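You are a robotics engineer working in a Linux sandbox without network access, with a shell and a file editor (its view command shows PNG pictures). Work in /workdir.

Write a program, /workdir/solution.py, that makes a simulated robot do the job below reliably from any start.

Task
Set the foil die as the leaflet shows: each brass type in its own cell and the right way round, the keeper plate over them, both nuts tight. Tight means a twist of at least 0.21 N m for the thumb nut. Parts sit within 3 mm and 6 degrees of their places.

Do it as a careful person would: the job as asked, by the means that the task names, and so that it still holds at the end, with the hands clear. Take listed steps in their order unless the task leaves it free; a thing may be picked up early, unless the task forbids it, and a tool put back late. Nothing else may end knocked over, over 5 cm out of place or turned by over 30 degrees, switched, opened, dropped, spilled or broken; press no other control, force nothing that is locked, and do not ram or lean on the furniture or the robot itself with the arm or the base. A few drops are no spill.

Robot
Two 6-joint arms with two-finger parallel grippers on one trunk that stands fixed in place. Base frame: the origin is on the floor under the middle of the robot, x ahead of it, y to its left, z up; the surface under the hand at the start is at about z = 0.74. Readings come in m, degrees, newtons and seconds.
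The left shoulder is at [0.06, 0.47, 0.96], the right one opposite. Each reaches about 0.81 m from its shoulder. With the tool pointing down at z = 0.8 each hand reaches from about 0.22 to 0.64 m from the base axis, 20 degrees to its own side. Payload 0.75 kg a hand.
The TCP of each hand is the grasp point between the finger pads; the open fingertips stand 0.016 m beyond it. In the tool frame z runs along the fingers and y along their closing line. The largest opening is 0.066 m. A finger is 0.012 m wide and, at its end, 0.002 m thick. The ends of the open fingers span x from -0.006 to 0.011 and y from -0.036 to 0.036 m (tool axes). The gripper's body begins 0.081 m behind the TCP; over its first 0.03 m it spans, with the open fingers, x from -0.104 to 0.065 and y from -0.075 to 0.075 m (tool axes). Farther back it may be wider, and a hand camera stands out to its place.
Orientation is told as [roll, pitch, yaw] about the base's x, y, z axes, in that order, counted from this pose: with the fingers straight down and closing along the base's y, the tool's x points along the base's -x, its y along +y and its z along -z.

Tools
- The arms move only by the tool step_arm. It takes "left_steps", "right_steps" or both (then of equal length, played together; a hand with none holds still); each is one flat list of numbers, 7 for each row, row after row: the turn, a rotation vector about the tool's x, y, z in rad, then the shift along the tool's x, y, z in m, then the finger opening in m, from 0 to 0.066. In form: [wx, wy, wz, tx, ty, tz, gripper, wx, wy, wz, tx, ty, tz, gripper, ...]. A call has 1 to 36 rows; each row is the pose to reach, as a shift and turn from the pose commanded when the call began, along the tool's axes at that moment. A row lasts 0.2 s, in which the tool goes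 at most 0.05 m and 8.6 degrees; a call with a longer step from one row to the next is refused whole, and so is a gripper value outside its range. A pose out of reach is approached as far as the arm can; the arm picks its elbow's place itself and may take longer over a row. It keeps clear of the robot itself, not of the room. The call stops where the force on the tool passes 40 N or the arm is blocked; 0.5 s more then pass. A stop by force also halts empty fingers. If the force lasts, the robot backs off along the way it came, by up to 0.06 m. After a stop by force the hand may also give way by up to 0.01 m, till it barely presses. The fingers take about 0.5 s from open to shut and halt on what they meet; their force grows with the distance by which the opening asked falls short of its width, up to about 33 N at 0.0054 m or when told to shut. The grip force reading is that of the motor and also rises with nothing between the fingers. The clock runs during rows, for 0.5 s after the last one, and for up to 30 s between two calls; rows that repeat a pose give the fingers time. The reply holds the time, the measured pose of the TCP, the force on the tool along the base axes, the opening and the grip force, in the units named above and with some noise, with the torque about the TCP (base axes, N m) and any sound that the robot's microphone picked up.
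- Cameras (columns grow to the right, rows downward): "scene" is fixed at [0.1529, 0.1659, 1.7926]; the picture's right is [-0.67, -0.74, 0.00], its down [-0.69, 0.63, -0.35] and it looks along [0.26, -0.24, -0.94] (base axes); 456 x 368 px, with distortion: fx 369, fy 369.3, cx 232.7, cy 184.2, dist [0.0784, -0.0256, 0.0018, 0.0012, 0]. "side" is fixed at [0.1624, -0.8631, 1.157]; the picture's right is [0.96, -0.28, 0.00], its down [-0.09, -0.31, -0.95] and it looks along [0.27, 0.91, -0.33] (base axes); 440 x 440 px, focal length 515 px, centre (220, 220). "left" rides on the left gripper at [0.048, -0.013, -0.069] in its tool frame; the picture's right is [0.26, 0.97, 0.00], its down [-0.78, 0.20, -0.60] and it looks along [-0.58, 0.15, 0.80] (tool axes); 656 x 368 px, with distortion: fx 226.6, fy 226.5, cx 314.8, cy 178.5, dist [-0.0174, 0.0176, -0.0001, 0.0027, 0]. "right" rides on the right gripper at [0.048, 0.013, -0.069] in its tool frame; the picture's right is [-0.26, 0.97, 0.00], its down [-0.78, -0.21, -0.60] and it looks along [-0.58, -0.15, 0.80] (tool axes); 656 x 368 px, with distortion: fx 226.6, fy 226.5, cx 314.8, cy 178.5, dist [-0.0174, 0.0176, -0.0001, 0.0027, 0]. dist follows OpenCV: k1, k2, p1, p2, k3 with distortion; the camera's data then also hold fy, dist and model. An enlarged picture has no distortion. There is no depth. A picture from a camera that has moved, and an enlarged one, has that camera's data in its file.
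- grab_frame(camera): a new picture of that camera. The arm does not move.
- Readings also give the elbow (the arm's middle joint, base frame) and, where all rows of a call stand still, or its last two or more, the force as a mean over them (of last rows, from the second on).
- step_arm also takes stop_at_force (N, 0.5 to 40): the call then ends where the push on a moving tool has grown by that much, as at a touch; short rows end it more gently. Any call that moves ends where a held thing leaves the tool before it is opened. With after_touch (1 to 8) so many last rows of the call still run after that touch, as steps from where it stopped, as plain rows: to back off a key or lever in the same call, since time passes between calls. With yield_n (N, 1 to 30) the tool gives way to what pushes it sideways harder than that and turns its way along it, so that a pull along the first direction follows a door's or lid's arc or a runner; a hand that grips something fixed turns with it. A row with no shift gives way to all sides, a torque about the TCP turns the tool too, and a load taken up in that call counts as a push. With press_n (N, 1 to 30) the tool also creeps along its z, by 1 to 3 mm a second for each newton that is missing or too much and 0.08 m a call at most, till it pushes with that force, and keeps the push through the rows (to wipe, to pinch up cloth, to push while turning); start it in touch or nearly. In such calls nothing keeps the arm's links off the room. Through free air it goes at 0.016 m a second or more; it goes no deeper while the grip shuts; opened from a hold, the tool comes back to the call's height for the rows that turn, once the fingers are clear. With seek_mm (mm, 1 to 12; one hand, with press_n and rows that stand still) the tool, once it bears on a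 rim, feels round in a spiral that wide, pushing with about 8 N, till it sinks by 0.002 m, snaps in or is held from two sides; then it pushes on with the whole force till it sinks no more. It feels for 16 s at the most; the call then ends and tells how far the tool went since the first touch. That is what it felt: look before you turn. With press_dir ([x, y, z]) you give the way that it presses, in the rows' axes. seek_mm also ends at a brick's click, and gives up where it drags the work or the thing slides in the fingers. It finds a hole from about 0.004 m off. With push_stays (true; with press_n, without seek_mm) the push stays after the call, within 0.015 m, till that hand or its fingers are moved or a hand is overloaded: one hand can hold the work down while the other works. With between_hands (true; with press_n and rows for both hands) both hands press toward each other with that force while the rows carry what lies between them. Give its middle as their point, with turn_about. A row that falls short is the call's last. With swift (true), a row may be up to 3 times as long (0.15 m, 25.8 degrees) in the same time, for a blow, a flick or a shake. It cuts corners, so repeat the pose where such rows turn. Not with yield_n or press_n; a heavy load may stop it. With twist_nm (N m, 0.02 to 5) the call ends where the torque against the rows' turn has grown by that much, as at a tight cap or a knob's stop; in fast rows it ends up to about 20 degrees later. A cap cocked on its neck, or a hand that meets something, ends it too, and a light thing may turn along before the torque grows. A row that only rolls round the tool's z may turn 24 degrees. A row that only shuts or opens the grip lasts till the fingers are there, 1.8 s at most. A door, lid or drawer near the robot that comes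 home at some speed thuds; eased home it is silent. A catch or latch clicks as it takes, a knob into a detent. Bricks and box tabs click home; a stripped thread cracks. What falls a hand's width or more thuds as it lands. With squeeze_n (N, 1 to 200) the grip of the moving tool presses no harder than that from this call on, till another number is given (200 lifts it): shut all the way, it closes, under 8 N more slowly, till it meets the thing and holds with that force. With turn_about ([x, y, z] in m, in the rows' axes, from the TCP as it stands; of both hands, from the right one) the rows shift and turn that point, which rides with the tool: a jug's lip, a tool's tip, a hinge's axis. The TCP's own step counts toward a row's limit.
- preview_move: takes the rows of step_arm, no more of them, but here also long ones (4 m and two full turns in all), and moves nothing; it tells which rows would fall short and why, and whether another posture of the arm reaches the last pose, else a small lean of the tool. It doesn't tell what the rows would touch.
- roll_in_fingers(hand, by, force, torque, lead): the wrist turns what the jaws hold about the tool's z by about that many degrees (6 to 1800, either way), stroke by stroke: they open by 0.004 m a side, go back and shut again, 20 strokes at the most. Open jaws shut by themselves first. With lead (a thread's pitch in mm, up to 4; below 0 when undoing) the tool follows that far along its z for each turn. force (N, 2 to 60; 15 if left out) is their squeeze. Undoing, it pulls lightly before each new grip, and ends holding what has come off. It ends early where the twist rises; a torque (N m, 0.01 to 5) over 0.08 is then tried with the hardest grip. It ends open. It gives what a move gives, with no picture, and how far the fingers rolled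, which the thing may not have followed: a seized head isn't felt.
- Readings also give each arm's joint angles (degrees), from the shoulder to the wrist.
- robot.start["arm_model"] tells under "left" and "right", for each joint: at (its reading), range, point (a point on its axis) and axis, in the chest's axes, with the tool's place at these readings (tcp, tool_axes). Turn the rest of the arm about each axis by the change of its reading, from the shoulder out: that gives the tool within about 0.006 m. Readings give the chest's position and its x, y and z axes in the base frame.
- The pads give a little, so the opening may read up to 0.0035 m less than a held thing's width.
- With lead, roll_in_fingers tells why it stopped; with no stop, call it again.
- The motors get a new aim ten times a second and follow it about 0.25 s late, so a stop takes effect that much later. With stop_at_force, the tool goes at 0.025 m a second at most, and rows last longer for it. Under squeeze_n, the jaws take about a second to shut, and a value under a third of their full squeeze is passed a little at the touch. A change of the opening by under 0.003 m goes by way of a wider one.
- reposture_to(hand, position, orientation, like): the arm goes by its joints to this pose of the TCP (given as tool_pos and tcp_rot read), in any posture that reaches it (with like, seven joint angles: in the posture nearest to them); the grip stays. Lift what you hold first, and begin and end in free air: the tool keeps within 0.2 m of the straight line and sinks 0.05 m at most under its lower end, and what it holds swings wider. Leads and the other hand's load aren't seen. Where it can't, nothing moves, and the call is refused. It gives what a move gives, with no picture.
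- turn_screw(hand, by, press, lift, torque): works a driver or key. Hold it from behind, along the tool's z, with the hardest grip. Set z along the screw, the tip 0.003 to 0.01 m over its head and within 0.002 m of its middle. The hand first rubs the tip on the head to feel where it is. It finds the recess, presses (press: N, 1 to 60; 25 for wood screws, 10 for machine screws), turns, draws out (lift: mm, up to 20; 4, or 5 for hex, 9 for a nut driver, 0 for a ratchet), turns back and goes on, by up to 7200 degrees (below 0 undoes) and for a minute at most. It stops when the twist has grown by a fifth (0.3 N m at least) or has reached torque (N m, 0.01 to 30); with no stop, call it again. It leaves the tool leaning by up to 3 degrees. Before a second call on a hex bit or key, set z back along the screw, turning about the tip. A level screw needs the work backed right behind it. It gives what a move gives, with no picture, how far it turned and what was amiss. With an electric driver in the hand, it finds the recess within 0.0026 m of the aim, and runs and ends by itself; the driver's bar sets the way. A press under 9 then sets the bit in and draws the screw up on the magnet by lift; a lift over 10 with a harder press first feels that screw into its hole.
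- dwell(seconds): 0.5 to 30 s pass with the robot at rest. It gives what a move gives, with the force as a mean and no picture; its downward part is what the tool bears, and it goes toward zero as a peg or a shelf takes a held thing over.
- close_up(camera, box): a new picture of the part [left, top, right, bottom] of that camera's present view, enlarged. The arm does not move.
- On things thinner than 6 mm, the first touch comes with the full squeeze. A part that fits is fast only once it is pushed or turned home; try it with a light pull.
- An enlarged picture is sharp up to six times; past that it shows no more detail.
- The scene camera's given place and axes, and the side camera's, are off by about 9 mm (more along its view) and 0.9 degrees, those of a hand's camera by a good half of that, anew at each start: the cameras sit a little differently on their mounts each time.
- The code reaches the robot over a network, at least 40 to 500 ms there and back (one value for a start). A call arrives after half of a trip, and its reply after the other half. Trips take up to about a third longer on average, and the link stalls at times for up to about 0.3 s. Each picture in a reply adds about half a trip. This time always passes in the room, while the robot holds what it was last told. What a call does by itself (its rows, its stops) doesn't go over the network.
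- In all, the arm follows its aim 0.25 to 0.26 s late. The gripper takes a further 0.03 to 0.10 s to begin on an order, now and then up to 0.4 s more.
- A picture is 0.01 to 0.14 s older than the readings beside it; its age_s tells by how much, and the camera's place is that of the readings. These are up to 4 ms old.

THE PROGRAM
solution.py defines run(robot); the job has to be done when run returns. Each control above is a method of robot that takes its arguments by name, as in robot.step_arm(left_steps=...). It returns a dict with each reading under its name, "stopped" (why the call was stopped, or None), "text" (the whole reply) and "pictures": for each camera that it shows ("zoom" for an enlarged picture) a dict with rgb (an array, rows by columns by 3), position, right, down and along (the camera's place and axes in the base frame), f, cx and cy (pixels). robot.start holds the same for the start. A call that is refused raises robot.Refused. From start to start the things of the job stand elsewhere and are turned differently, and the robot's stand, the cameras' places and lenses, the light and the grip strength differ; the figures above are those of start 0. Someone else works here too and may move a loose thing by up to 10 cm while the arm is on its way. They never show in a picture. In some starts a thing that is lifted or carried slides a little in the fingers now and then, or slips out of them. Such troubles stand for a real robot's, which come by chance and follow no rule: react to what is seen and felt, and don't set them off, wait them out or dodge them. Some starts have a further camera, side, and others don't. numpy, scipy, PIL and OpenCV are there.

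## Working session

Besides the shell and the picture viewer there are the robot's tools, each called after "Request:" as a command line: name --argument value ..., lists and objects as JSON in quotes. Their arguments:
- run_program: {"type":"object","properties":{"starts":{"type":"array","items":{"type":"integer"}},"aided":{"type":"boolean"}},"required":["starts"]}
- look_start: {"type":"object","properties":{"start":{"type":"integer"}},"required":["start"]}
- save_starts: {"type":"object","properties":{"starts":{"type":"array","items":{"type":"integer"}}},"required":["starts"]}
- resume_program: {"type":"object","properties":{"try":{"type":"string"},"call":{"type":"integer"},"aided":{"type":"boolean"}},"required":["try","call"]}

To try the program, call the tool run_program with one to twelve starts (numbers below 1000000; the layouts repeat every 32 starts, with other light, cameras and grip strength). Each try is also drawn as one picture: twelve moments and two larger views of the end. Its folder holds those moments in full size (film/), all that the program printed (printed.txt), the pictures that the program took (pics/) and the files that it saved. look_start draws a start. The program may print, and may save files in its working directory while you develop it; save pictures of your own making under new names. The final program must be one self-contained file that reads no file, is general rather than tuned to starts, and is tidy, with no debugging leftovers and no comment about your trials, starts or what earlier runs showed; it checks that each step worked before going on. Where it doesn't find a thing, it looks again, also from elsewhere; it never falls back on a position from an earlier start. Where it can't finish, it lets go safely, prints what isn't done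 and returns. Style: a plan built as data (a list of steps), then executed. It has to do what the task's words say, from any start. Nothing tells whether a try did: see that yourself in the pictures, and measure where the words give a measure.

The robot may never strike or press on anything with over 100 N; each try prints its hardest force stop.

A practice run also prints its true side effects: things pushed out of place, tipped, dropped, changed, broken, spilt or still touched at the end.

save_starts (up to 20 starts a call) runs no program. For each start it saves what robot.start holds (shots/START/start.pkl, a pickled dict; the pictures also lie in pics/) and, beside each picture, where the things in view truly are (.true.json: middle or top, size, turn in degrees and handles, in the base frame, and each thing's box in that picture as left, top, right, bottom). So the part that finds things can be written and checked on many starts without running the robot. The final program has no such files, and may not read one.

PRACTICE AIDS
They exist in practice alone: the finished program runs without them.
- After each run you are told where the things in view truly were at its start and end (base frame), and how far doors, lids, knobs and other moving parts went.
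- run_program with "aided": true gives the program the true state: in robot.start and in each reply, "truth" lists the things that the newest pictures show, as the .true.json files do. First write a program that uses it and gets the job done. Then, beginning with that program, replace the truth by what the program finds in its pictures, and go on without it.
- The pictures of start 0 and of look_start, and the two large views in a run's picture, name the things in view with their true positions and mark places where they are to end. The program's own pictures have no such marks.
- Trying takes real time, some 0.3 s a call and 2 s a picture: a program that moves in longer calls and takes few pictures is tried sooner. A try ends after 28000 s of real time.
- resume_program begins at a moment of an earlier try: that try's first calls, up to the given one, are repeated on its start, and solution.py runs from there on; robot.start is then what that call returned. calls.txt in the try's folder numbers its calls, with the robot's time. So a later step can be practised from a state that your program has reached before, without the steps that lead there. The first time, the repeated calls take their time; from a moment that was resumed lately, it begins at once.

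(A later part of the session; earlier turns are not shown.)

```bash
cd /workdir && cat src/60_bench.py
```

```text
# ---------------------------------------------------------------- the bench

HOVER = 0.05
TABLE_MIDDLE, TABLE_HALF = (0.47, 0), (0.29, 0.62)
PLATFORM = ((-0.5, -1, 0), (0.175, 1, 0.85))


class Part:
    """A loose thing: the boxes that it fills, where it was last seen, and whether it is in its place."""

    def __init__(self, name, boxes):
        self.name, self.boxes = name, boxes
        self.pose, self.done = None, False
        self.points = np.array([point for low, high in boxes for point in itertools.product(
            *(np.linspace(a, b, int((b - a) / 0.025) + 2) for a, b in zip(low, high)))])


class Obstacles:
    """Boxes, each given with the pose of its body."""

    def __init__(self, bodies):
        boxes = [(pose, np.array(box)) for pose, boxes in bodies for box in boxes]
        self.inverses = inv(np.array([pose @ shift(*box.mean(0)) for pose, box in boxes]))
        self.halves = np.array([(box[1] - box[0]) / 2 for _, box in boxes])

    def gap(self, points):
        """The least distance of these points from any box."""
        local = points @ self.inverses[:, :3, :3].transpose(0, 2, 1) + self.inverses[:, None, :3, 3]
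        beyond = abs(local) - self.halves[:, None]
        return (norm(np.maximum(beyond, 0), axis=2) + np.minimum(beyond.max(2), 0)).min()


class Bench:
    """What is known of the bench, and the looks and free moves that all steps share."""

    def __init__(self, robot):
        self.robot = robot
        self.arms = [Arm(robot, side) for side in SIGN]
        self.scene = camera_pose(robot.start["pictures"]["scene"])
        self.die, self.fixed = None, [(np.eye(4), [PLATFORM, ((-1, -1, 0), (2, 1, TABLE))])]
        self.types = [Part(glyph, [FOOT, BODY, ((-0.009, -0.007, 0.02), (0.009, 0.007, FACE))]) for glyph in SETTING]
        self.nuts = [Part("nut", [NUT]) for _ in STUDS]
        self.keeper = Part("keeper", [PLATE, HANDLE])
        self.working, self.load, self.hold = None, None, None

    def lying(self, but=None):
        """The parts whose places are known and that no hand holds."""
        return [part for part in self.types + self.nuts + [self.keeper]
                if part.pose is not None and part not in (but, self.load)]

    def obstacles(self, but=None):
        return Obstacles(self.fixed + [(part.pose, part.boxes) for part in self.lying(but)])

    def park(self, arm):
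        q = arm.joints(shift(0.3, 0.58 * SIGN[arm.side], 0.95) @ leaning(0, 10 * DEG))
        if self.die is None:
            arm.reposture(q)
        else:
            self.travel(arm, q)
        self.working = None

    def travel(self, arm, q, hold=2):
        """Swings an arm to joint angles in an arc that clears everything; the other arm makes room first."""
        if self.working not in (None, arm):
            self.park(self.working)
        self.working = arm
        points, obstacles = hand_points(max(arm.opening, 0.02)), self.obstacles()
        if self.load:
            points = np.vstack([points, carry(inv(self.hold), self.load.points)])
        need = min(0.025, *(obstacles.gap(carry(arm.tool(end), points)) - 0.002 for end in (arm.q, q)))
        for rise in (0, 2, 4, 7, 11, 16, 23, 32):
            path = arm.arc(q, rise * DEG)
            if all(obstacles.gap(carry(arm.tool(way), points)) > need for way in path):
                return arm.follow(path, hold)
        raise Trouble(f"no free way for the {arm.side} arm")

    def stands(self, arm, target, distances, room):
        """Viewpoints on a target that leave the open hand this much room."""
        obstacles = self.obstacles()
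        return [(q, slant) for q, slant in arm.viewpoints(target, distances)
                if obstacles.gap(carry(arm.tool(q), hand_points(OPEN))) > room]

    def stand(self, arm, target, distance, slant):
        """The nearest viewpoint on a target with about this slant."""
        stands = self.stands(arm, target, (distance, distance + 0.06), 0.03)
        if not stands:
            raise Trouble(f"the {arm.side} hand finds no place to look from")
        return min(stands, key=lambda stand: 0.2 * norm(stand[0] - arm.q) + 2 * abs(stand[1] - slant))[0]

    def views_round(self, point):
        """Pictures of a place from above and from two more sides, by the nearer hand."""
        arm = min(self.arms, key=lambda arm: norm(arm.shoulder - point))
        stands = np.array([q for q, slant in self.stands(arm, point, (0.15, 0.2, 0.3), 0.035) if slant < 50 * DEG])
        if not len(stands):
            return []
        rays = np.array([arm.camera(q)[:3, 3] - point for q in stands])
        effort = 2 * norm(rays, axis=1)
        rays /= norm(rays, axis=1)[:, None]
        views, gain, arm.opening = [], 2 * rays[:, 2], OPEN
        for _ in range(3):
            k = np.argmax(gain - effort - 0.08 * norm(stands - arm.q, axis=1))
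            gain = np.minimum(gain, norm(rays - rays[k], axis=1))
            self.travel(arm, stands[k])
            views.append(arm.look(point, 0.04))
        return views

    def overlook(self, points=None, margin=0.0):
        """A picture from the scene camera, enlarged round these points."""
        box = View(self.robot.start["pictures"]["scene"], self.scene).box_round(points, margin)
        return View(self.robot.close_up(camera="scene", box=box)["pictures"]["zoom"], self.scene)

    def look_at(self, arm, part, margin):
        """A picture of a part from a hand's camera, with the parts before it marked as hiding."""
        view = arm.look(carry(part.pose, part.points), margin)
        for other in self.lying(part):
            if other is not self.keeper and view.distance(other.pose) < view.distance(part.pose):
                view.hide(carry(other.pose, other.points))
        return view

    def find_die(self):
        """Parks the arms and finds the die and the keeper from above; all places then count from this die."""
        for arm in self.arms:
            self.park(arm)
        top, cell = TABLE + DIE_HEIGHT, 0.004
        for _ in range(3):
            rough = match_turned(self.overlook(), "red", flat(*TABLE_MIDDLE, top), (0.25, 0.45), cell,
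                                 die_template(cell), np.arange(-20, 21, 4) * DEG, border=50)[0][1]
            view = self.overlook(carry(rough, DIE_CORNERS), 0.03)
            fit = search_die(view, rough, 0.03, np.arange(-4, 5, 2) * DEG, (1,))
            if fit.share > 0.5:
                break
        else:
            raise Trouble("the die is not found")
        self.die = flat(*view.on_level(view.pixels(fit.pose[:3, 3]), top), yaw_of(fit.pose))
        self.scene = frame(pos=(self.die - fit.pose)[:3, 3]) @ self.scene
        self.find_keeper()
        x, y = self.keeper.pose[:2, 3]
        leaflet = shift(x + 0.072, y, TABLE) @ turn(1, 24 * DEG)
        self.fixed += [(self.die, DIE_BOXES), (leaflet, [((0, -0.33, 0), (0.1, 0.33, 0.4))]),
                       (flat(x, y, TABLE, yaw_of(self.keeper.pose)), [RACK])]

    def find_keeper(self):
        guess = flat(*carry(self.die, (0.15, 0, 0))[:2], TABLE + RAIL_HEIGHT + KEEPER_THICKNESS)
        for room in (0.08, 0.16, 0.25):
            rough = search_keeper(self.overlook(guess[:3, 3], 0.1 + room), guess, room, np.arange(-40, 41, 4) * DEG).pose
            fit = search_keeper(self.overlook(carry(rough, self.keeper.points), 0.015), rough, 0.012, (-0.03, 0, 0.03))
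            dbg('find keeper', fit.count, round(fit.share, 2), mmdeg(fit.pose))
            if fit.share > 0.4:
                self.keeper.pose = fit.pose
                return
        raise Trouble("the keeper is not found")

    def calibrate(self, side):
        """Views the empty die from very different postures, and fits an arm's errors to what is seen."""
        arm = self.arms[list(SIGN).index(side)]
        calibrate_fingers(arm)
        stands = np.array([q for q, slant in self.stands(arm, self.die[:3, 3], (0.2, 0.28), 0.06) if slant < 52 * DEG])
        chosen = [stands[np.argmin(norm(stands - arm.q, axis=1))]]
        while len(chosen) < 10:
            apart = norm((stands[:, None] - chosen) * (3, 2, 2, 1, 1, 0.4), axis=2).min(1)
            chosen.append(stands[np.argmax(apart)])
        sightings = []
        while chosen:
            self.travel(arm, chosen.pop(int(np.argmin([abs(q - arm.q).sum() for q in chosen]))))
            view = arm.look(carry(self.die, DIE_CORNERS), 0.03 if len(sightings) < 3 else 0.008)
            fit = Fit([view], self.die, die_model(), spread(10, 10, 3, 3), (12, 8, 5, 3, 2))
            if fit.share < 0.6:
                fit = search_die(view, self.die, 0.07, np.arange(-12, 13, 3) * DEG, (0.92, 1, 1.08))
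            dbg('die', side, fit.count, round(fit.share, 2), mmdeg(inv(self.die) @ fit.pose))
            if fit.share > 0.6 and fit.count > 100:
                sightings.append(sighting(arm, view, fit))
                misfit = fit_joints(arm, self.die, sightings)
        if len(sightings) < 6:
            raise Trouble(f"the {side} camera does not find the die")
        dbg('misfit', misfit, arm.errors * np.repeat([1000, 1 / DEG, 1 / DEG, 1 / DEG, 1000, 1 / DEG], 3))

    def bright_spots(self, view):
        """Places on the open mat where something small stands out, the clearest first."""
        cell = 0.002
        red = view.plan("red", flat(*TABLE_MIDDLE, TABLE + 0.02), TABLE_HALF, cell, border=100)
        red = np.log(cv2.GaussianBlur(red, (0, 0), 3) + 5)
        lift = red - cv2.morphologyEx(red, cv2.MORPH_OPEN, np.ones((25, 25)))
        rows, columns = np.nonzero((lift == cv2.dilate(lift, np.ones((13, 13)))) & (lift > 0.15))
        order = np.argsort(-lift[rows, columns])
        spots = np.column_stack([columns, rows])[order] * cell - TABLE_HALF + TABLE_MIDDLE
        fixed = Obstacles(self.fixed[1:])
        return [spot for spot in spots if fixed.gap(np.array([[*spot, TABLE + 0.008]])) > 0.002]

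    def survey(self):
        """Finds the loose types and nuts from above."""
        if self.working:
            self.park(self.working)
        spots, found = self.bright_spots(self.overlook()), []
        while spots:
            view = self.overlook(np.array([*spots[0], TABLE]), 0.02)
            shown = [k == 0 or view.sees(view.pixels([*spot, TABLE + 0.02]), rim=0.03 * view.f / view.distance(self.die))
                     for k, spot in enumerate(spots)]
            for spot in itertools.compress(spots, shown):
                score, name, fit = read_type(view, flat(*spot, TABLE), 0.014)
                if score < 0.8:
                    name, (score, fit) = "nut", read_nut(view, flat(*spot, TABLE), 0.014)
                dbg('spot', spot * 1000, name, round(score, 2), round(fit.share, 2), fit.pose[:3, 3] * 1000)
                if score > 0.8 and all(norm(fit.pose[:3, 3] - pose[:3, 3]) > 0.012 for _, pose in found):
                    found.append((name, fit.pose))
            spots = [spot for spot, seen in zip(spots, shown) if not seen]
        for part in self.types + self.nuts:
            if not part.done:
                poses = [k for k, (name, _) in enumerate(found) if name == part.name]
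                part.pose = found.pop(poses[0])[1] if poses else None
```

```bash
cd /workdir && cat src/70_types.py
```

```text
# ---------------------------------------------------------------- gripping, and setting the types

Grip = collections.namedtuple("Grip", "hold width lean cost")


def type_grips():
    """Ways to hold a type: by the ends or by the sides of its body, with the hand slanting more or less."""
    return [Grip(shift(z=0.014) @ leaning(heading * DEG, lean * DEG) @ inv(TIP), 0.022 if heading % 180 else 0.016,
                 lean * DEG, 0.3 * (heading % 180 == 0) + 0.2 * (lean < 0) + 0.5 * (abs(lean - 10) / 40) ** 2)
            for heading in (90, -90, 0, 180) for lean in (-28, -14, 0, 12, 22, 29, 35, 42, 50)]


def nut_grips():
    return [Grip(shift(z=0.0105) @ leaning(heading * DEG, lean * DEG) @ inv(TIP), 2 * NUT_RADIUS, lean * DEG,
                 0.5 * (lean / 40) ** 2) for heading in range(0, 360, 30) for lean in (0, 10, 20, 30, 40, 50)]


FINGER_ROOM = 0.014


class Handling(Bench):
    """Picking up, putting down and passing on."""

    def grip_cost(self, arm, grip, pose, obstacles):
        """How awkward it is for an arm to hold a part at this pose; infinite where it cannot."""
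        tool = pose @ grip.hold
        q = arm.joints(tool)
        if q is None or arm.joints(shift(z=HOVER) @ tool) is None:
            return np.inf
        hand = carry(tool, hand_points(grip.width + FINGER_ROOM))
        gap = min(obstacles.gap(hand), obstacles.gap(hand + 0.015 * UP))
        if gap < 0.002:
            return np.inf
        return 0.002 * max(0, 40 - q[2] / DEG) ** 2 + 50 * max(0, 0.008 - gap) + 0.1 * q[3] ** 2 + 0.02 * q[5] ** 2

    def free_spots(self, part):
        """Open places on the mat for putting a part down: one that both arms reach, and one near each."""
        obstacles = Obstacles(self.fixed[1:] + [(other.pose, other.boxes) for other in self.lying(part)])
        grid = np.array([(x, y, TABLE + 0.005) for x in np.arange(0.26, 0.47, 0.02) for y in np.arange(-0.4, 0.41, 0.02)])
        crowding = np.array([6 * max(0, 0.06 - obstacles.gap(point[None])) for point in grid])
        return [grid[np.argmin(norm(grid[:, :2] - wish, axis=1) + crowding), :2]
                for wish in ((0.3, 0), (0.33, 0.18), (0.33, -0.18))]

    def route(self, part, grips, final_cost, rests):
        """The first move of the cheapest way to a part's place: arm, grip, and where to put it down (None: there)."""
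        options = list(itertools.product(self.arms, grips))
        obstacles = self.obstacles(part)

        def costs(pose):
            return np.array([grip.cost / 2 + self.grip_cost(arm, grip, pose, obstacles) for arm, grip in options])

        first, last = costs(part.pose), np.array([final_cost(*option) for option in options])
        if (first + last).min() < 1.5:
            return *options[np.argmin(first + last)], None
        stops = [flat(*spot, TABLE) @ rest for spot in self.free_spots(part) for rest in rests]
        at_stops = np.array([costs(stop) for stop in stops])
        onward = 1.5 + (at_stops + last).min(1)
        onward = np.minimum(onward, 1.5 + ((at_stops[:, None] + at_stops).min(2) + onward).min(1))
        total = np.vstack([first + at_stops + onward[:, None], first + last])
        if np.isinf(total.min()):
            raise Trouble(f"no hand can bring the {part.name} to its place")
        stop, option = np.unravel_index(total.argmin(), total.shape)
        return *options[option], (stops + [None])[stop]

    def refind(self, arm, part):
        """Measures a part's pose from the hand above it."""
        for room in (0.012, 0.04):
            view = self.look_at(arm, part, room)
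            if part is self.keeper:
                fit = Fit([view], part.pose, keeper_model, spread(4, 2, 0.5, 2), (12, 8, 5, 3, 2))
                score = 2 * fit.share
            elif part in self.nuts:
                score, fit = read_nut(view, part.pose, room)
            else:
                score, _, fit = read_type(view, part.pose, room, (part.name,))
            dbg('refind', part.name, round(score, 2), fit.count, round(fit.share, 2), mmdeg(inv(part.pose) @ fit.pose))
            keep('refind ' + part.name, view, fit.pose)
            if score > 0.8:
                flipped = part.name in EITHER_WAY_ROUND and fit.pose[:3, 0] @ part.pose[:3, 0] < 0
                part.pose = fit.pose @ turn(2, np.pi * flipped)
                return
        part.pose = None
        raise Trouble(f"the {part.name} is not where it was")

    def check_grip(self, arm, width):
        if abs(arm.reading("opening") - (width - 0.0015)) > 0.003:
            raise Trouble(f"the {self.load.name} is not in the {arm.side} hand")

    def pick_up(self, arm, part, grip):
        arm.opening = grip.width + FINGER_ROOM
        self.travel(arm, arm.joints(shift(z=HOVER) @ part.pose @ grip.hold))
        self.refind(arm, part)
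        if np.isinf(self.grip_cost(arm, grip, part.pose, self.obstacles(part))):
            raise Trouble(f"the {part.name} needs another grip")
        pose = part.pose @ grip.hold
        arm.glide(shift(z=0.025) @ pose, pose, step=0.006)
        arm.settle(pose, 0.0015, 2)
        dbg('at grip', mmdeg(inv(part.pose) @ arm.tool() @ inv(grip.hold)))
        arm.set_opening(0)
        dbg('gripped', arm.reading("opening"), arm.reading("grip_force"))
        self.load, self.hold = part, inv(part.pose) @ arm.tool()
        self.check_grip(arm, grip.width)
        arm.weight = KEEPER_WEIGHT * (part is self.keeper)
        arm.glide(shift(z=HOVER) @ arm.tool(), step=0.008, hold=2)
        self.check_grip(arm, grip.width)

    def load_pose(self, arm):
        return arm.tool() @ inv(self.hold)

    def measure_hold(self, arm):
        """Measures how the part sits in the fingers."""
        part = self.load
        part.pose = self.load_pose(arm)
        view = self.look_at(arm, part, 0.004)
        if part is self.keeper:
            score, fit = 0, Fit([view], part.pose, keeper_model, spread(2, 2, 2, 1), (12, 8, 5, 3, 2))
        elif part in self.nuts:
            score, fit = read_nut(view, part.pose, 0.005, spread(2, 2, 3, 0.1))
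        else:
            score, _, fit = read_type(view, part.pose, 0.005, (part.name,), (0,), spread(2, 2, 3, 2))
        dbg('hold', part.name, round(score, 2), fit.count, round(fit.share, 2), mmdeg(inv(part.pose) @ fit.pose), arm.reading("opening"))
        keep('hold ' + part.name, view, fit.pose)
        if fit.share > 0.4:
            self.hold = inv(fit.pose) @ arm.tool()

    def let_go(self, arm, width):
        """Opens the fingers and draws the hand up."""
        self.load.pose = self.load_pose(arm)
        arm.set_opening(width + 0.008)
        self.load, arm.weight = None, 0
        arm.glide(shift(z=0.015) @ arm.tool(), shift(z=0.04) @ arm.tool(), step=0.007, hold=2)

    def put_down(self, arm, grip, pose):
        self.travel(arm, arm.joints(shift(z=HOVER) @ pose @ self.hold, 0))
        self.measure_hold(arm)
        arm.glide(shift(z=0.006) @ pose @ self.hold, step=0.008, hold=0)
        arm.glide(shift(z=-0.002) @ pose @ self.hold, step=0.003, free=False)
        dbg('put', mmdeg(inv(pose) @ self.load_pose(arm)))
        part = self.load
        self.let_go(arm, grip.width)
        part.pose = flat(*part.pose[:2, 3], TABLE, yaw_of(part.pose))


class Typesetting(Handling):
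    def seat(self, cell):
        return self.die @ shift(*CELLS[cell], -CELL_DEPTH)

    def entry(self, arm, aside, height, slant):
        """A type's pose over its seat, slanting so that its corner toward the robot and the arm's side is lowest."""
        sign = SIGN[arm.side]
        return (shift(-aside, sign * aside, CELL_DEPTH + height) @ turn(0, -sign * slant * 7 * DEG)
                @ turn(1, -slant * 4 * DEG))

    def setting_cost(self, arm, grip, cell, obstacles):
        """Types go in held by their ends, with the hand's camera on the arm's own side."""
        sign, side = SIGN[arm.side], grip.hold[1, 0]
        if not 0 <= grip.lean < 36 * DEG or abs(side) < 0.5 or (side * sign < 0 and SETTING[cell] not in EITHER_WAY_ROUND):
            return np.inf
        neighbour = carry(self.seat(cell), (0, sign * CELL_PITCH, 0))
        crowded = any(part.done and norm(part.pose[:3, 3] - neighbour) < 0.005 for part in self.types)
        pose = self.seat(cell) @ shift(z=0.003) @ turn(2, np.pi * (side * sign < 0))
        return (grip.cost / 2 + self.grip_cost(arm, grip, pose, obstacles)
                + crowded * (max(0, grip.lean / DEG - 12) / 8) ** 2)

    def measure_die(self, arm):
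        """The die's pose as this arm sees it from where it is now."""
        view = arm.look(carry(self.die, DIE_CORNERS), 0)
        for part in self.lying(self.keeper) + [self.load] * bool(self.load):
            view.hide(carry(part.pose, part.points))
        fit = Fit([view], self.die, die_model(), spread(1, 1, 0.25, 0.25), (6, 4, 3, 2))
        dbg('die', fit.count, round(fit.share, 2), mmdeg(inv(self.die) @ fit.pose))
        keep('die', view, fit.pose)
        return fit.pose if fit.share > 0.4 else self.die

    def insert(self, arm, grip, cell):
        """Dips the type's lowest corner into the cell, slides it to the walls, and rights it as it sinks."""
        part = self.load
        if (self.hold[1, 0] * SIGN[arm.side]) < 0:
            self.hold = turn(2, np.pi) @ self.hold
        self.travel(arm, arm.joints(self.seat(cell) @ self.entry(arm, 0, 0.034, 1) @ self.hold, 0))
        self.measure_hold(arm)
        seat = self.measure_die(arm) @ inv(self.die) @ self.seat(cell)

        def tool(aside, height, slant):
            return seat @ self.entry(arm, aside * MM, height * MM, slant) @ self.hold

        arm.glide(tool(-1.2, 22, 1), tool(-1.2, 5, 1), step=0.005, hold=3)
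        dbg('entry', mmdeg(inv(seat) @ self.load_pose(arm)))
        arm.settle(tool(-1.2, 5, 1), 0.0013)
        dbg('entry', mmdeg(inv(seat) @ self.load_pose(arm)))
        arm.glide(tool(-1.2, -1.5, 1), step=0.002, free=False)
        dbg('down ', mmdeg(inv(seat) @ self.load_pose(arm)), arm.reading("contact_force"))
        arm.glide(tool(1.6, -4, 1), step=0.001, free=False)
        dbg('slide', mmdeg(inv(seat) @ self.load_pose(arm)), arm.reading("contact_force"))
        arm.glide(tool(0.6, -7, 0.4), tool(0, -9, 0), step=0.002, free=False)
        dbg('home ', mmdeg(inv(seat) @ self.load_pose(arm)), arm.reading("contact_force"))
        if (inv(seat) @ self.load_pose(arm))[2, 3] > 0.005:
            arm.glide(tool(0, 30, 0), step=0.005)
            return False
        self.let_go(arm, grip.width)
        part.pose = seat
        view = self.look_at(arm, part, 0.006)
        score, _, fit = read_type(view, seat, 0.005, (part.name,), (0,), spread(2, 3, 3, 2))
        dbg('seated', part.name, round(score, 2), fit.count, round(fit.share, 2), mmdeg(inv(seat) @ fit.pose))
        keep('seated ' + part.name, view, fit.pose)
        part.pose, part.done = self.seat(cell), True
        return True

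    def set_type(self, cell):
        if not any(part.name == SETTING[cell] and not part.done and part.pose is not None for part in self.types):
            self.survey()
        part = next((part for part in self.types if part.name == SETTING[cell] and not part.done and part.pose is not None), None)
        if part is None:
            raise Trouble(f"the {SETTING[cell]} is not found")
        for _ in range(5):
            obstacles = Obstacles(self.fixed)
            arm, grip, stop = self.route(part, type_grips(), lambda a, g: self.setting_cost(a, g, cell, obstacles),
                                         [turn(2, yaw * DEG) for yaw in range(0, 360, 20)])
            dbg('MOVE', part.name, arm.side, 'lean', round(grip.lean / DEG), grip.width, part.pose[:2, 3], None if stop is None else (stop[:2, 3], round(yaw_of(stop) / DEG)))
            self.pick_up(arm, part, grip)
            if stop is not None:
                self.put_down(arm, grip, stop)
            else:
                for _ in range(3):
                    if self.insert(arm, grip, cell):
                        return
                raise Trouble("does not go in")
```

```bash
cd /workdir && cat src/80_keeper.py src/85_nuts.py src/90_plan.py; cat build.py dev_head.py whole.py
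```

```text
# ---------------------------------------------------------------- the keeper

def keeper_grips():
    """Ways to hold the keeper by the ends of its handle."""
    return [Grip(shift(z=0.005) @ leaning(0, lean * DEG) @ inv(TIP), 0.032, lean * DEG, (lean / 40) ** 2)
            for lean in (18, 24, 30, 34, 38, 42, 45)]


# Where to aim, in mm, try after try, when something is to go over a stud.
SEARCH = [(0, 0), (-2, 0), (0, 2), (0, -2), (2, 0), (-2.5, 2.5), (-2.5, -2.5), (2.5, 2.5), (2.5, -2.5), (-4, 0)]


class Covering(Typesetting):
    def keeper_seat(self):
        return self.die @ shift(z=KEEPER_THICKNESS)

    def draw_keeper(self, arm, depth):
        """Hooks the shut fingers into the short window and slides the keeper toward the arm, clear of the die."""
        keeper, sign = self.keeper, SIGN[arm.side]

        def tool(x, y, z):
            tip = carry(keeper.pose, (x, y * sign, z))
            return frame(pos=tip) @ leaning(arm.heading(tip), lean) @ inv(TIP)

        def awkward(pull):
            pose = keeper.pose @ shift(-pull[0], pull[1] * sign)
            wrist = carry(pose @ keeper_grips()[-2].hold, (0, 0, -HAND))
            gap = carry(inv(self.die) @ pose, keeper.points)[:, 0].min() - DIE_HALF[0]
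            return (8 * max(0, norm(wrist - arm.shoulder) - 0.593) + 20 * max(0, 0.004 - gap) + pull[0] + 1.5 * pull[1]
                    + 8 * max(0, 0.012 - sum(pull)))

        for lean in np.arange(0, 46, 3) * DEG:
            if arm.joints(tool(-0.026, 0, 0.04), 1.6) is not None:
                break
        arm.opening = 0.04
        self.travel(arm, arm.line([tool(-0.026, 0.02, 0.05)], start=tool(-0.026, 0.02, 0.05))[0])
        self.refind(arm, keeper)
        back, aside = min(itertools.product(np.arange(0, 0.05, 0.002), np.arange(0, 0.044, 0.002)), key=awkward)
        y = min(0.042, 0.043 * aside / max(back, 0.001))
        dbg('draw lean', lean / DEG, 'pull', back, aside, y)
        arm.opening = 0
        arm.glide(tool(-0.027, 0.8 * y, 0.02), tool(-0.027, 0.8 * y, -depth))
        dbg('hooked', mmdeg(inv(keeper.pose) @ arm.tool() @ TIP), arm.reading("contact_force"))
        arm.glide(tool(-0.034, y, -depth - 0.001), tool(-0.035 - back, y + aside, -depth - 0.002), step=0.003, free=False)
        dbg('drawn', mmdeg(inv(keeper.pose) @ arm.tool() @ TIP), arm.reading("contact_force"))
        arm.glide(*(tool(-0.03 - back, 0.9 * y + aside, z) for z in (0, 0.05)), step=0.006, hold=2)
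        self.park(arm)
        self.find_keeper()

    def take_keeper(self):
        """Picks the keeper up, after drawing it into reach if need be; gives the arm and the grip."""
        for depth in (0.006, 0.006, 0.003, 0.007, 0.003):
            obstacles, over_die = self.obstacles(self.keeper), shift(z=0.01) @ self.keeper_seat()
            cost, arm, grip = min(((grip.cost + sum(self.grip_cost(arm, grip, pose, obstacles)
                                                    for pose in (self.keeper.pose, over_die)), arm, grip)
                                   for arm in self.arms for grip in keeper_grips()), key=lambda option: option[0])
            if np.isfinite(cost):
                dbg('KEEPER', arm.side, 'lean', round(grip.lean / DEG), cost)
                self.pick_up(arm, self.keeper, grip)
                return arm, grip
            self.draw_keeper(min(self.arms, key=lambda arm: norm(arm.shoulder - self.keeper.pose[:3, 3])), depth)
        raise Trouble("the keeper does not come into reach")

    def slip_over_studs(self, arm, aim):
        """Feels one hole onto its stud, swings the other over the second stud, and lowers; False if it hangs."""
        sign = SIGN[arm.side]
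        stud = self.keeper_seat() @ shift(0, sign * STUDS[0][1], STUD_HEIGHT)
        start = stud @ shift((aim[0] - 0.6) * MM, sign * (aim[1] + 0.4) * MM)

        def tool(z, slant=0.0, swing=0.0, x=0.0, y=0.0):
            return (start @ flat(x * MM, y * MM, z * MM, sign * swing * DEG) @ turn(0, -sign * slant * DEG)
                    @ shift(y=-sign * STUDS[0][1]) @ self.hold)

        def sunk():
            """How far each hole lies below the studs' tops."""
            holes = carry(inv(stud) @ self.load_pose(arm), [(0, sign * y, 0) for _, y in STUDS])
            dbg('  holes', holes[0] * 1000, holes[1] * 1000 + (0, sign * 242, 0))
            return -holes[:, 2]

        arm.glide(tool(4, 2.5))
        arm.settle(tool(4, 2.5), 0.001, 2)
        circle = [tool(-4.5, 2.5, x=2.5 * np.cos(a), y=2.5 * np.sin(a)) for a in np.arange(9) * np.pi / 4]
        arm.glide(tool(-4.5, 2.5), *circle, tool(-5.5, 2.5), step=0.003, free=False)
        if sunk()[0] > 0.002:
            start = stud
            for swing in (1, -1.4):
                arm.glide(tool(-5, 1, -1.2 * swing), tool(-6, 0, -1.2 * swing), tool(-7, 0, 2 * swing),
                          tool(-8, 0, -3 * swing), tool(-9), step=0.0012, free=False)
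                arm.glide(tool(-12), step=0.002, free=False)
                if sunk().min() > 0.007:
                    return True
                arm.glide(tool(-4, 2.5), step=0.002, free=False)
        arm.glide(tool(14), step=0.003, free=False)
        return False

    def lay_keeper(self):
        arm, grip = self.take_keeper()
        seat = self.keeper_seat()
        arm.glide(shift(z=STUD_HEIGHT + 0.02) @ seat @ self.hold, step=0.012)
        for aim in SEARCH:
            self.measure_hold(arm)
            if self.slip_over_studs(arm, aim):
                break
        else:
            raise Trouble("the keeper does not go over the studs")
        obstacles, hand = self.obstacles(), hand_points(grip.width + 0.008)
        drop = next((z for z in np.arange(1, 8) * MM if obstacles.gap(carry(shift(z=z) @ seat @ self.hold, hand)) > 0.002), 0.008)
        arm.glide(shift(z=drop) @ seat @ self.hold, step=0.002, free=False)
        dbg('release', drop, mmdeg(inv(seat) @ self.load_pose(arm)))
        self.let_go(arm, grip.width)
        self.keeper.pose = seat
        self.travel(arm, self.stand(arm, seat[:3, 3], 0.17, 45 * DEG))
        view = self.look_at(arm, self.keeper, 0)
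        fit = Fit([view], seat, keeper_model, spread(2, 5, 2, 1), (12, 8, 5, 3, 2))
        keep('laid keeper', view, fit.pose)
        dbg('laid', fit.count, round(fit.share, 2), mmdeg(inv(seat) @ fit.pose))
        self.keeper.done = True


# ---------------------------------------------------------------- the nuts

LEAD_IN, SEATED = 0.0074, 0.0035
# Twists in N m as the wrist reads them, its friction included: the aim, and the least if the pads slip before it.
TIGHT, TIGHT_ENOUGH = 0.38, 0.32


class Fastening(Covering):
    def stud_top(self, stud):
        return self.die @ shift(*STUDS[stud], STUD_HEIGHT)

    def over_stud(self, arm, grip, stud, obstacles):
        """The cost of holding a nut on a stud with this grip, and the nut's best turn there."""
        return min((grip.cost / 2 + self.grip_cost(arm, grip, self.stud_top(stud) @ flat(0, 0, -LEAD_IN, yaw), obstacles), yaw)
                   for yaw in np.arange(0, 360, 30) * DEG)

    def slip_on_stud(self, arm, grip, stud):
        _, yaw = self.over_stud(arm, grip, stud, self.obstacles())
        top = self.stud_top(stud)

        def tool(x, y, z):
            return top @ flat(x * MM, y * MM, z * MM, yaw) @ self.hold

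        self.travel(arm, arm.joints(tool(0, 0, 25), 0))
        for x, y in SEARCH:
            self.measure_hold(arm)
            arm.glide(tool(x, y, 3))
            arm.settle(tool(x, y, 3), 0.0008, 2)
            dbg('  above', mmdeg(inv(top) @ self.load_pose(arm))[:3])
            circle = [tool(x + 1.5 * np.cos(a), y + 1.5 * np.sin(a), -3) for a in np.arange(7) * np.pi / 3]
            arm.glide(tool(x, y, -2), *circle, tool(x, y, -7), step=0.002, free=False)
            dbg('  down ', mmdeg(inv(top) @ self.load_pose(arm))[:3])
            if (inv(top) @ self.load_pose(arm))[2, 3] < -0.0035:
                nut = self.load
                self.let_go(arm, grip.width)
                nut.pose = top @ shift(z=-LEAD_IN)
                self.measure_nut(arm, nut, stud)
                nut.done = True
                return
            arm.glide(tool(x, y, 15), free=False)
        raise Trouble("the nut does not go on its stud")

    def start_nut(self, stud):
        """Puts the nearest loose nut on a stud."""
        top = self.stud_top(stud)
        for _ in range(4):
            loose = [nut for nut in self.nuts if not nut.done and nut.pose is not None]
            if not loose:
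                raise Trouble("a nut is not found")
            nut = min(loose, key=lambda nut: norm(nut.pose[:3, 3] - top[:3, 3]))
            obstacles = self.obstacles(nut)
            costs = {(arm, grip.lean): self.over_stud(arm, grip, stud, obstacles)[0]
                     for arm in self.arms for grip in nut_grips() if abs(yaw_of(grip.hold)) > 179 * DEG}
            arm, grip, stop = self.route(nut, nut_grips(), lambda arm, grip: costs[arm, grip.lean], [np.eye(4)])
            dbg('MOVE nut', arm.side, 'lean', round(grip.lean / DEG), nut.pose[:2, 3], None if stop is None else stop[:2, 3])
            self.pick_up(arm, nut, grip)
            if stop is None:
                return self.slip_on_stud(arm, grip, stud)
            self.put_down(arm, grip, stop)
        raise Trouble("the nut does not come to its stud")

    def measure_nut(self, arm, nut, stud):
        """Measures how high a nut's sole stands over the keeper."""
        view = self.look_at(arm, nut, 0.008)
        score, fit = read_nut(view, nut.pose, 0.006, spread(0.6, 3, 0.6, 0.1))
        miss = (inv(self.keeper_seat() @ shift(*STUDS[stud])) @ fit.pose)[:3, 3]
        dbg('  nut', round(score, 2), fit.count, round(fit.share, 2), miss * 1000)
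        keep('nut', view, fit.pose)
        if fit.share < 0.4 or norm(miss[:2]) > 0.003:
            raise Trouble("the nut is not seen on its stud")
        nut.pose = self.keeper_seat() @ shift(*STUDS[stud], miss[2])
        return miss[2]

    def plan_strokes(self, nut):
        """The arm, the hold and the turns of the nut, first to last, that make the longest stroke."""
        obstacles, hand, options = self.obstacles(nut), hand_points(0.04), []
        for arm, lean, roll in itertools.product(self.arms, (0, 7, 13, 19, 25, 32), (0, np.pi)):
            hold = shift(z=0.007) @ leaning(0, lean * DEG, roll) @ inv(TIP)
            stroke, last = [], None
            for yaw in np.arange(360, -361, -6) * DEG:
                tool = nut.pose @ turn(2, yaw) @ hold
                q = arm.joints(tool, 1.2)
                if q is not None and obstacles.gap(carry(shift(z=-0.008) @ tool, hand)) < 0.002:
                    q = None
                if q is None or last is None or abs(q - last).max() > 20 * DEG:
                    stroke = []
                stroke, last = stroke + [yaw], q
                options.append((len(stroke) - lean / 5 - roll / 10, arm, hold, stroke))
        _, arm, hold, stroke = max(options, key=lambda option: option[0])
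        if len(stroke) < 8:
            raise Trouble("no hand can turn the nut")
        return arm, hold, stroke

    def turn_nut(self, arm, poses, free_run):
        """Carries the gripped nut through these poses, in short steps once it may meet the keeper.

        Gives how many poses were reached, and the hardest twist felt.
        """
        done, twist, hardest = 0, 0, 0
        while done < len(poses) and abs(arm.reading("opening") - 2 * NUT_RADIUS) < 0.005:
            step = poses[done:done + (1 if twist > 0.12 else max(3, free_run - done))]
            arm.glide(*step, step=0.015, hold=2, free=False)
            twist = -np.dot(arm.reading("torque"), arm.tool()[:3, 2])
            done, hardest = done + len(step), max(hardest, twist)
            dbg('    twist', done, round(twist, 2), mmdeg(inv(step[-1]) @ arm.tool()), arm.reading("opening"), arm.reading("grip_force"))
            if hardest >= TIGHT or hardest >= max(TIGHT_ENOUGH, twist + 0.1):
                break
        return done, hardest

    def tighten(self, stud):
        """Runs a nut down stroke by stroke, and turns it until the wrist feels it tight."""
        seat = self.keeper_seat() @ shift(*STUDS[stud])
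        nut = next(nut for nut in self.nuts if nut.done and norm(nut.pose[:2, 3] - seat[:2, 3]) < 0.01)
        arm, hold, stroke = self.plan_strokes(nut)
        dbg('STROKES', arm.side, round(tilt_of(hold @ FINGERS_DOWN) / DEG), round(stroke[0] / DEG), round(stroke[-1] / DEG))

        def tool(yaw, lift=0.0):
            return nut.pose @ flat(0, 0, lift + PITCH * (yaw - stroke[0]) / (2 * np.pi), yaw) @ hold

        arm.opening = 0.039
        self.travel(arm, arm.joints(tool(stroke[0], 0.035), 0))
        height = self.measure_nut(arm, nut, stud)
        for _ in range(int(12 * 2 * np.pi / (stroke[0] - stroke[-1])) + 3):
            arm.glide(tool(stroke[0]))
            arm.settle(tool(stroke[0]), 0.002, 2)
            arm.set_opening(0)
            done, twist = self.turn_nut(arm, [tool(yaw) for yaw in stroke[1:]], int((height - SEATED) / PITCH * 60))
            arm.set_opening(0.039)
            arm.glide(tool(stroke[done], 0.035), step=0.008, hold=0)
            arm.glide(*(tool(yaw, 0.035) for yaw in stroke[done::-1]), step=0.015)
            height = self.measure_nut(arm, nut, stud)
            dbg('stroke', twist, height)
            if twist >= TIGHT_ENOUGH and height < SEATED:
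                return
        raise Trouble("the nut is not tight")


# ---------------------------------------------------------------- the plan

class Job(Fastening):
    def recover(self):
        """Frees the hand, and looks at the bench anew."""
        arm = self.working
        if self.load and arm.reading("opening") > 0.01 and arm.reading("grip_force") > 8:
            raise Trouble("still holding")
        if arm:
            if self.load:
                self.load.pose = None
            self.load, arm.weight = None, 0
            arm.set_opening(max(arm.reading("opening"), 0.03))
            arm.glide(shift(z=0.04) @ arm.tool(), step=0.008, hold=2)
        self.survey()
        keep('recover', self.overlook(self.die[:3, 3], 0.25))
        if not self.keeper.done:
            self.find_keeper()

    def set_cell(self, group, k):
        self.set_type(sorted(group, key=lambda cell: abs(self.seat(cell)[1, 3]))[k])

    def clear_hands(self):
        if self.working:
            self.park(self.working)


GROUPS = ([4, 5, 6, 7], [0, 1, 2, 3], [8, 9, 10, 11, 12])
PLAN = ([("find the die", Job.find_die, ()), ("find the parts", Job.survey, ()),
         ("calibrate the left arm", Job.calibrate, ("left",)), ("calibrate the right arm", Job.calibrate, ("right",))]
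        + [("set a type", Job.set_cell, (group, k)) for group in GROUPS for k in range(len(group))]
        + [("lay the keeper", Job.lay_keeper, ()),
           ("start the left nut", Job.start_nut, (0,)), ("start the right nut", Job.start_nut, (1,)),
           ("tighten the left nut", Job.tighten, (0,)), ("tighten the right nut", Job.tighten, (1,)),
           ("clear the hands", Job.clear_hands, ())])


def execute(job, plan):
    for number, (title, step, arguments) in enumerate(plan):
        for attempt in range(4):
            checkpoint(job, (len(PLAN) - len(plan) + number, title, arguments))
            try:
                step(job, *arguments)
                break
            except Trouble as trouble:
                dbg('TROUBLE', title, trouble)
                print(title, trouble)
                job.recover()
        else:
            print("Not done:", title)
            return
    print("done")
import glob,sys
src=''.join(open(f).read() for f in sorted(glob.glob('/workdir/src/[0-9]*.py')))
open('/workdir/lib.py','w').write(src)
if len(sys.argv)>1:
    open('/workdir/solution.py','w').write(src+open('/workdir/dev_head.py').read()+open(sys.argv[1]).read()+open('/workdir/dev_tail.py').read())

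import pickle as _pk, time as _tm, traceback as _tb, builtins as _bi
_LOG=open('log.txt','w',buffering=1)
def dbg(*a): _bi.print(*a,file=_LOG)
def mmdeg(m): return (to_twist(m)*np.repeat([1000,1/DEG],3)).round(1)
_VF=open('views.pkl','wb'); _NF=open('notes.pkl','wb')
def keep(name,v,pose=None):
    _pk.dump((name,dict(rgb=cv2.imencode('.png',v.rgb)[1],f=v.f,cx=v.centre[0],cy=v.centre[1]),v.pose,cv2.imencode('.png',v.hidden)[1],pose,REC.n),_VF); _VF.flush(); return v
def note(*a): _pk.dump((REC.n,)+a,_NF); _NF.flush()
class _P(_pk.Pickler):
    def persistent_id(s,o):
        if o is REC: return 'robot'
        if isinstance(o,type) and o.__name__ in globals() and globals()[o.__name__] is o: return 'cls:'+o.__name__
class _U(_pk.Unpickler):
    def persistent_load(s,p): return REC if p=='robot' else globals()[p[4:]]
def checkpoint(job,label):
    dbg('== call',REC.n,label,'t',REC.t,'real',round(_tm.time()-REC.t0))
    with open(f'state_{REC.n}.pkl','wb') as f: _P(f).dump((job.__dict__,REC.n))
def restore(cls,run,call,first=None):
    """state of an earlier run; `first` is the whole try that holds robot.start"""
    REC.start=_pk.load(open(f'/workdir/runs/{run}/rec.pkl','rb'))[2] if first is None else _pk.load(open(f'/workdir/runs/{first}/rec.pkl','rb'))[2]
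    d,REC.n=_U(open(f'/workdir/runs/{run}/state_{call}.pkl','rb')).load()
    job=cls(REC); arms=job.arms; job.__dict__.update(d)
    for a,b in zip(arms,job.arms):
        for k,v in a.__dict__.items(): b.__dict__.setdefault(k,v)
    return job
np.set_printoptions(precision=2,suppress=True,linewidth=220)
class _Rec:
    def __init__(s,r): s._r=r; s.start=r.start; s.Refused=r.Refused; s.n=0; s.t=0; s.t0=_tm.time(); s.f=open('rec.pkl','wb'); _pk.dump(('start',{},r.start),s.f)
    def __getattr__(s,n):
        def call(**k):
            r=getattr(s._r,n)(**k); s.n+=1; s.t=r.get('time',s.t)
            q=dict(r); q['pictures']={c:dict(p,rgb=None) for c,p in r.get('pictures',{}).items()}
            _pk.dump((n,k,q),s.f); s.f.flush()
            if r.get('stopped'): dbg('  #%d STOPPED'%s.n,n,r['stopped'])
            for l in r['text'].split('\n'):
                if 'reach' in l or 'sound' in l.lower() or 'heard' in l or 'microph' in l: dbg('  #%d'%s.n,l)
            return r
        return call
def side_look(name,points,margin):
    if 'side' not in REC.start['pictures']: return
    p=REC.start['pictures']['side']; pose=camera_pose(p)
    keep(name,View(REC.close_up(camera='side',box=View(p,pose).box_round(points,margin))['pictures']['zoom'],pose))
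def run(robot):
    execute(Job(robot),PLAN)
```

```bash
cd /workdir && cat dev_tail.py rec.py sv.py st.py t6.py devlib.py e16.py dc.py; ls runs; ls shots/3 shots/3/pics
```

```text
_run=run
def run(robot):
    global REC
    REC=_Rec(robot); t=_tm.time()
    try: _run(REC)
    except Exception: dbg(_tb.format_exc()); _bi.print(_tb.format_exc()[-300:])
    dbg('real time',round(_tm.time()-t),'calls',REC.n)
import pickle,cv2,numpy as np
np.set_printoptions(precision=2,suppress=True,linewidth=220)
def items(path):
    f=open(path,'rb'); out=[]
    while True:
        try: out.append(pickle.load(f))
        except EOFError: return out
def rec(run): return items(f'/workdir/runs/{run}/rec.pkl')
def sheet(ims,cols,w=None,name='a'):
    ims=[i if w is None else cv2.resize(i,(w,round(i.shape[0]*w/i.shape[1])),interpolation=cv2.INTER_AREA) for i in ims]
    H=max(i.shape[0] for i in ims); W=max(i.shape[1] for i in ims)
    ims=[np.pad(i if i.ndim==3 else np.dstack([i]*3),((0,H-i.shape[0]),(0,W-i.shape[1]),(0,0))) for i in ims]
    while len(ims)%cols: ims.append(ims[0]*0)
    cv2.imwrite(f'/workdir/v/{name}.png',np.vstack([np.hstack(ims[k:k+cols]) for k in range(0,len(ims),cols)])[...,::-1])
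def kept(run):
    from lib import View
    out=[]
    for n,p,pose,h,obj,call in items(f'/workdir/runs/{run}/views.pkl'):
        v=View(dict(p,rgb=cv2.imdecode(p['rgb'],-1)),pose); v.hidden=cv2.imdecode(h,-1); v.name=n; v.obj=obj; v.call=call; out.append(v)
    return out
import sys
from lib import *
from rec import *
run=sys.argv[1]; names=sys.argv[2].split(','); cols=int(sys.argv[3]) if len(sys.argv)>3 else 3; w=int(sys.argv[4]) if len(sys.argv)>4 else 500
sel=slice(*[int(x) if x else None for x in sys.argv[5].split(':')]) if len(sys.argv)>5 else slice(None)
V=[v for v in kept(run) if any(v.name.startswith(n) for n in names)][sel]
ims=[]
for v in V:
    im=cv2.resize(v.rgb,(w,round(v.rgb.shape[0]*w/v.rgb.shape[1])),interpolation=cv2.INTER_AREA)
    im=(255*(im/255.)**.75).astype(np.uint8)
    cv2.putText(im,f'{v.name} {v.call}',(4,16),0,.5,(255,60,60),1); ims.append(im)
sheet(ims,cols)
import pickle,lib,numpy as np
from rec import *
class FakeRobot: pass
def state(run,call,first=None):
    r=FakeRobot(); r.start=pickle.load(open(f'/workdir/runs/{first or run}/rec.pkl','rb'))[2]
    class U(pickle.Unpickler):
        def persistent_load(s,p): return r if p=='robot' else getattr(lib,p[4:])
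    d,n=U(open(f'/workdir/runs/{run}/state_{call}.pkl','rb')).load()
    j=lib.Job(r); arms=j.arms; j.__dict__.update(d)
    for a,b in zip(arms,j.arms):
        for k,v in a.__dict__.items(): b.__dict__.setdefault(k,v)
    return j
def mmdeg(m): return (lib.to_twist(m)*np.repeat([1000,1/lib.DEG],3)).round(1)
lib.mmdeg=mmdeg; lib.dbg=print; lib.keep=lambda *a:None; lib.note=lambda *a:None
import pickle,json,glob
from lib import *
from rec import *
dies=pickle.load(open('dies.pkl','rb'))
ims=[]
for s in (0,2,3,4,7,9,14,16,23,25,30,31):
    st=pickle.load(open(f'shots/{s}/start.pkl','rb')); p=st['pictures']['scene']
    K=np.array([[p['f'],0,p['cx']],[0,p.get('fy',p['f']),p['cy']],[0,0,1]])
    p=dict(p,rgb=cv2.undistort(p['rgb'],K,np.array(p.get('dist',[0]*5))))
    v=View(p,camera_pose(p))
    im=np.dstack([v.plan(c,flat(0.55,0,TABLE),(0.42,0.66),0.003) for c in ('red','grey','blue')]).clip(0,255).astype(np.uint8).copy()
    cv2.putText(im,str(s),(4,16),0,.5,(255,60,60),1); ims.append(im)
sheet(ims,6)
def load_arms(robot, run='010_start0'):
    start=_pk.load(open(f'/workdir/runs/{run}/rec.pkl','rb'))[2]
    now=robot.start; robot.start=start
    die,cal=_pk.load(open(f'/workdir/runs/{run}/cal.pkl','rb'))
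    A={s:Arm(robot,s) for s in SIGN}
    for s,a in A.items():
        e,a.tool_in_camera,a.lag,_,_=cal[s]; a.set_errors(e); a.lag_samples+=4; a.note(now); a.reposture(a.rest_aim(a.q))
    return die,A
VIEWS=[]
def keep(name,v):
    _pk.dump((name,dict(rgb=v.rgb,f=v.f,cx=v.centre[0],cy=v.centre[1]),v.pose,v.hidden),_VF); _VF.flush(); return v
_VF=open('views.pkl','wb')
def scene_look(robot, pose, points, margin):
    start = robot.start["pictures"]["scene"]
    box = View(start, pose).box_round(points, margin)
    return View(robot.close_up(camera="scene", box=box)["pictures"]["zoom"], pose)
def run(robot):
    job=Job(robot); seed=int(abs(robot.start['left_tool_pos'][0])*1e4)+int(abs(robot.start['right_tool_pos'][1])*1e4); rng=np.random.default_rng(seed)
    k=(0,4,6,8,8,10)[seed%6]; dbg('set',k)
    for title,step,a in PLAN[:4+k]:
        try: step(job,*a)
        except Trouble as t: dbg('TROUBLE',t); job.recover()
    places=[job.die@shift(0.031,rng.uniform(-.03,.03)),job.die@shift(rng.uniform(-.04,.04),0.09),job.die@shift(rng.uniform(-.04,.04),-0.09),job.die@shift(0.08,rng.uniform(-.1,.1)),job.die@shift(-0.03,0)]+[None]*20
    todo=[p for p in job.types if not p.done and p.pose is not None][:9]+[n for n in job.nuts if n.pose is not None]
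    for part,place in zip(todo,places):
        try:
            if part in job.nuts: place=None
            grips=nut_grips() if part in job.nuts else type_grips(); obs=job.obstacles(part)
            def cost(a,g):
                c=g.cost+job.grip_cost(a,g,part.pose,obs)
                if place is not None and a.joints(frame(part.pose[:3,:3],place[:3,3]+0.05*UP)@g.hold) is None: return np.inf
                return c
            c,arm,grip=min(((cost(a,g),a,g) for a in job.arms for g in grips),key=lambda o:o[0])
            if np.isinf(c): dbg('skip',part.name); continue
            job.pick_up(arm,part,grip)
            if place is not None: job.travel(arm,arm.joints(frame(part.pose[:3,:3],place[:3,3]+0.05*UP)@grip.hold))
            for _ in range(30):
                t=arm.tool()@TIP@turn(1,rng.uniform(-45,45)*DEG)@turn(0,rng.uniform(-35,35)*DEG)@inv(TIP)
                t=shift(z=0.005)@t
                if arm.joints(t) is not None and job.obstacles().gap(carry(t,hand_points(0.04)))>0.012: arm.glide(t,step=0.015,hold=2); break
            dbg('drop',part.name,job.load_pose(arm)[:3,3]*1000)
            arm.set_opening(0.05); job.load=None; part.pose=None
            arm.glide(shift(z=0.02)@arm.tool(),step=0.01,hold=1)
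        except Trouble as t:
            dbg('TROUBLE',t); job.load=None; part.pose=None; arm.set_opening(0.05)
    job.park(job.working)
    r=robot.close_up(camera='scene',box=[0,0,456,368]); truth=r['truth']; keep('whole',View(r['pictures']['zoom'],job.scene)); note('truth',truth)
    checkpoint(job,'dropped')
    for o in truth:
        if 'keeper' in o['name']: continue
        c=np.array(o['centre']); 
        if any(p.pose is not None and norm(p.pose[:2,3]-c[:2])<0.009 for p in job.types+job.nuts): continue
        dbg(o)
        try:
            for v in job.views_round(c+rng.normal(0,0.004,3)): keep('round '+o['name'],v,o)
        except Trouble as t: dbg('TROUBLE',t)
    job.park(job.working)
    checkpoint(job,'looked')
import sys
from rec import *
from lib import *
R=rec(sys.argv[1]); a,b=int(sys.argv[2]),int(sys.argv[3]); side=sys.argv[4]
for n in range(a,b+1):
    name,k,r=R[n]
    if side+'_tool_pos' not in r: print(n,name); continue
    rows=len(k.get(side+'_steps',[]))//7
    print(n,name,rows,'t',r['time'],r[side+'_tool_pos'],r[side+'_tcp_rot'],'F',r[side+'_contact_force'],'o',r[side+'_opening'],r[side+'_grip_force'],'q',np.delete(r[side+'_joint angles'],2),(r['stopped'] or '')[:60])
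003_start0
004_start0
005_start0
006_start0
006_start32
007_start0
008_start1
009_start1
010_start0
011_start0
012_start0
013_start0
014_start0
015_start11
015_start13
015_start2
015_start3
015_start5
015_start7
016_start0
017_start0
018_start0
019_start0
020_start0
021_start0
022_start0
023_start0
024_start100
024_start101
024_start102
024_start103
024_start104
024_start105
024_start98
024_start99
025_start100
026_start100
027_start100
028_start105
029_start105
030_start105
031_start42
031_start43
031_start44
031_start45
031_start46
shots/3:
pics
start.pkl

shots/3/pics:
000_left.json
000_left.png
000_left.true.json
000_right.json
000_right.png
000_right.true.json
000_scene.json
000_scene.png
000_scene.true.json
000_side.json
000_side.png
000_side.true.json
```

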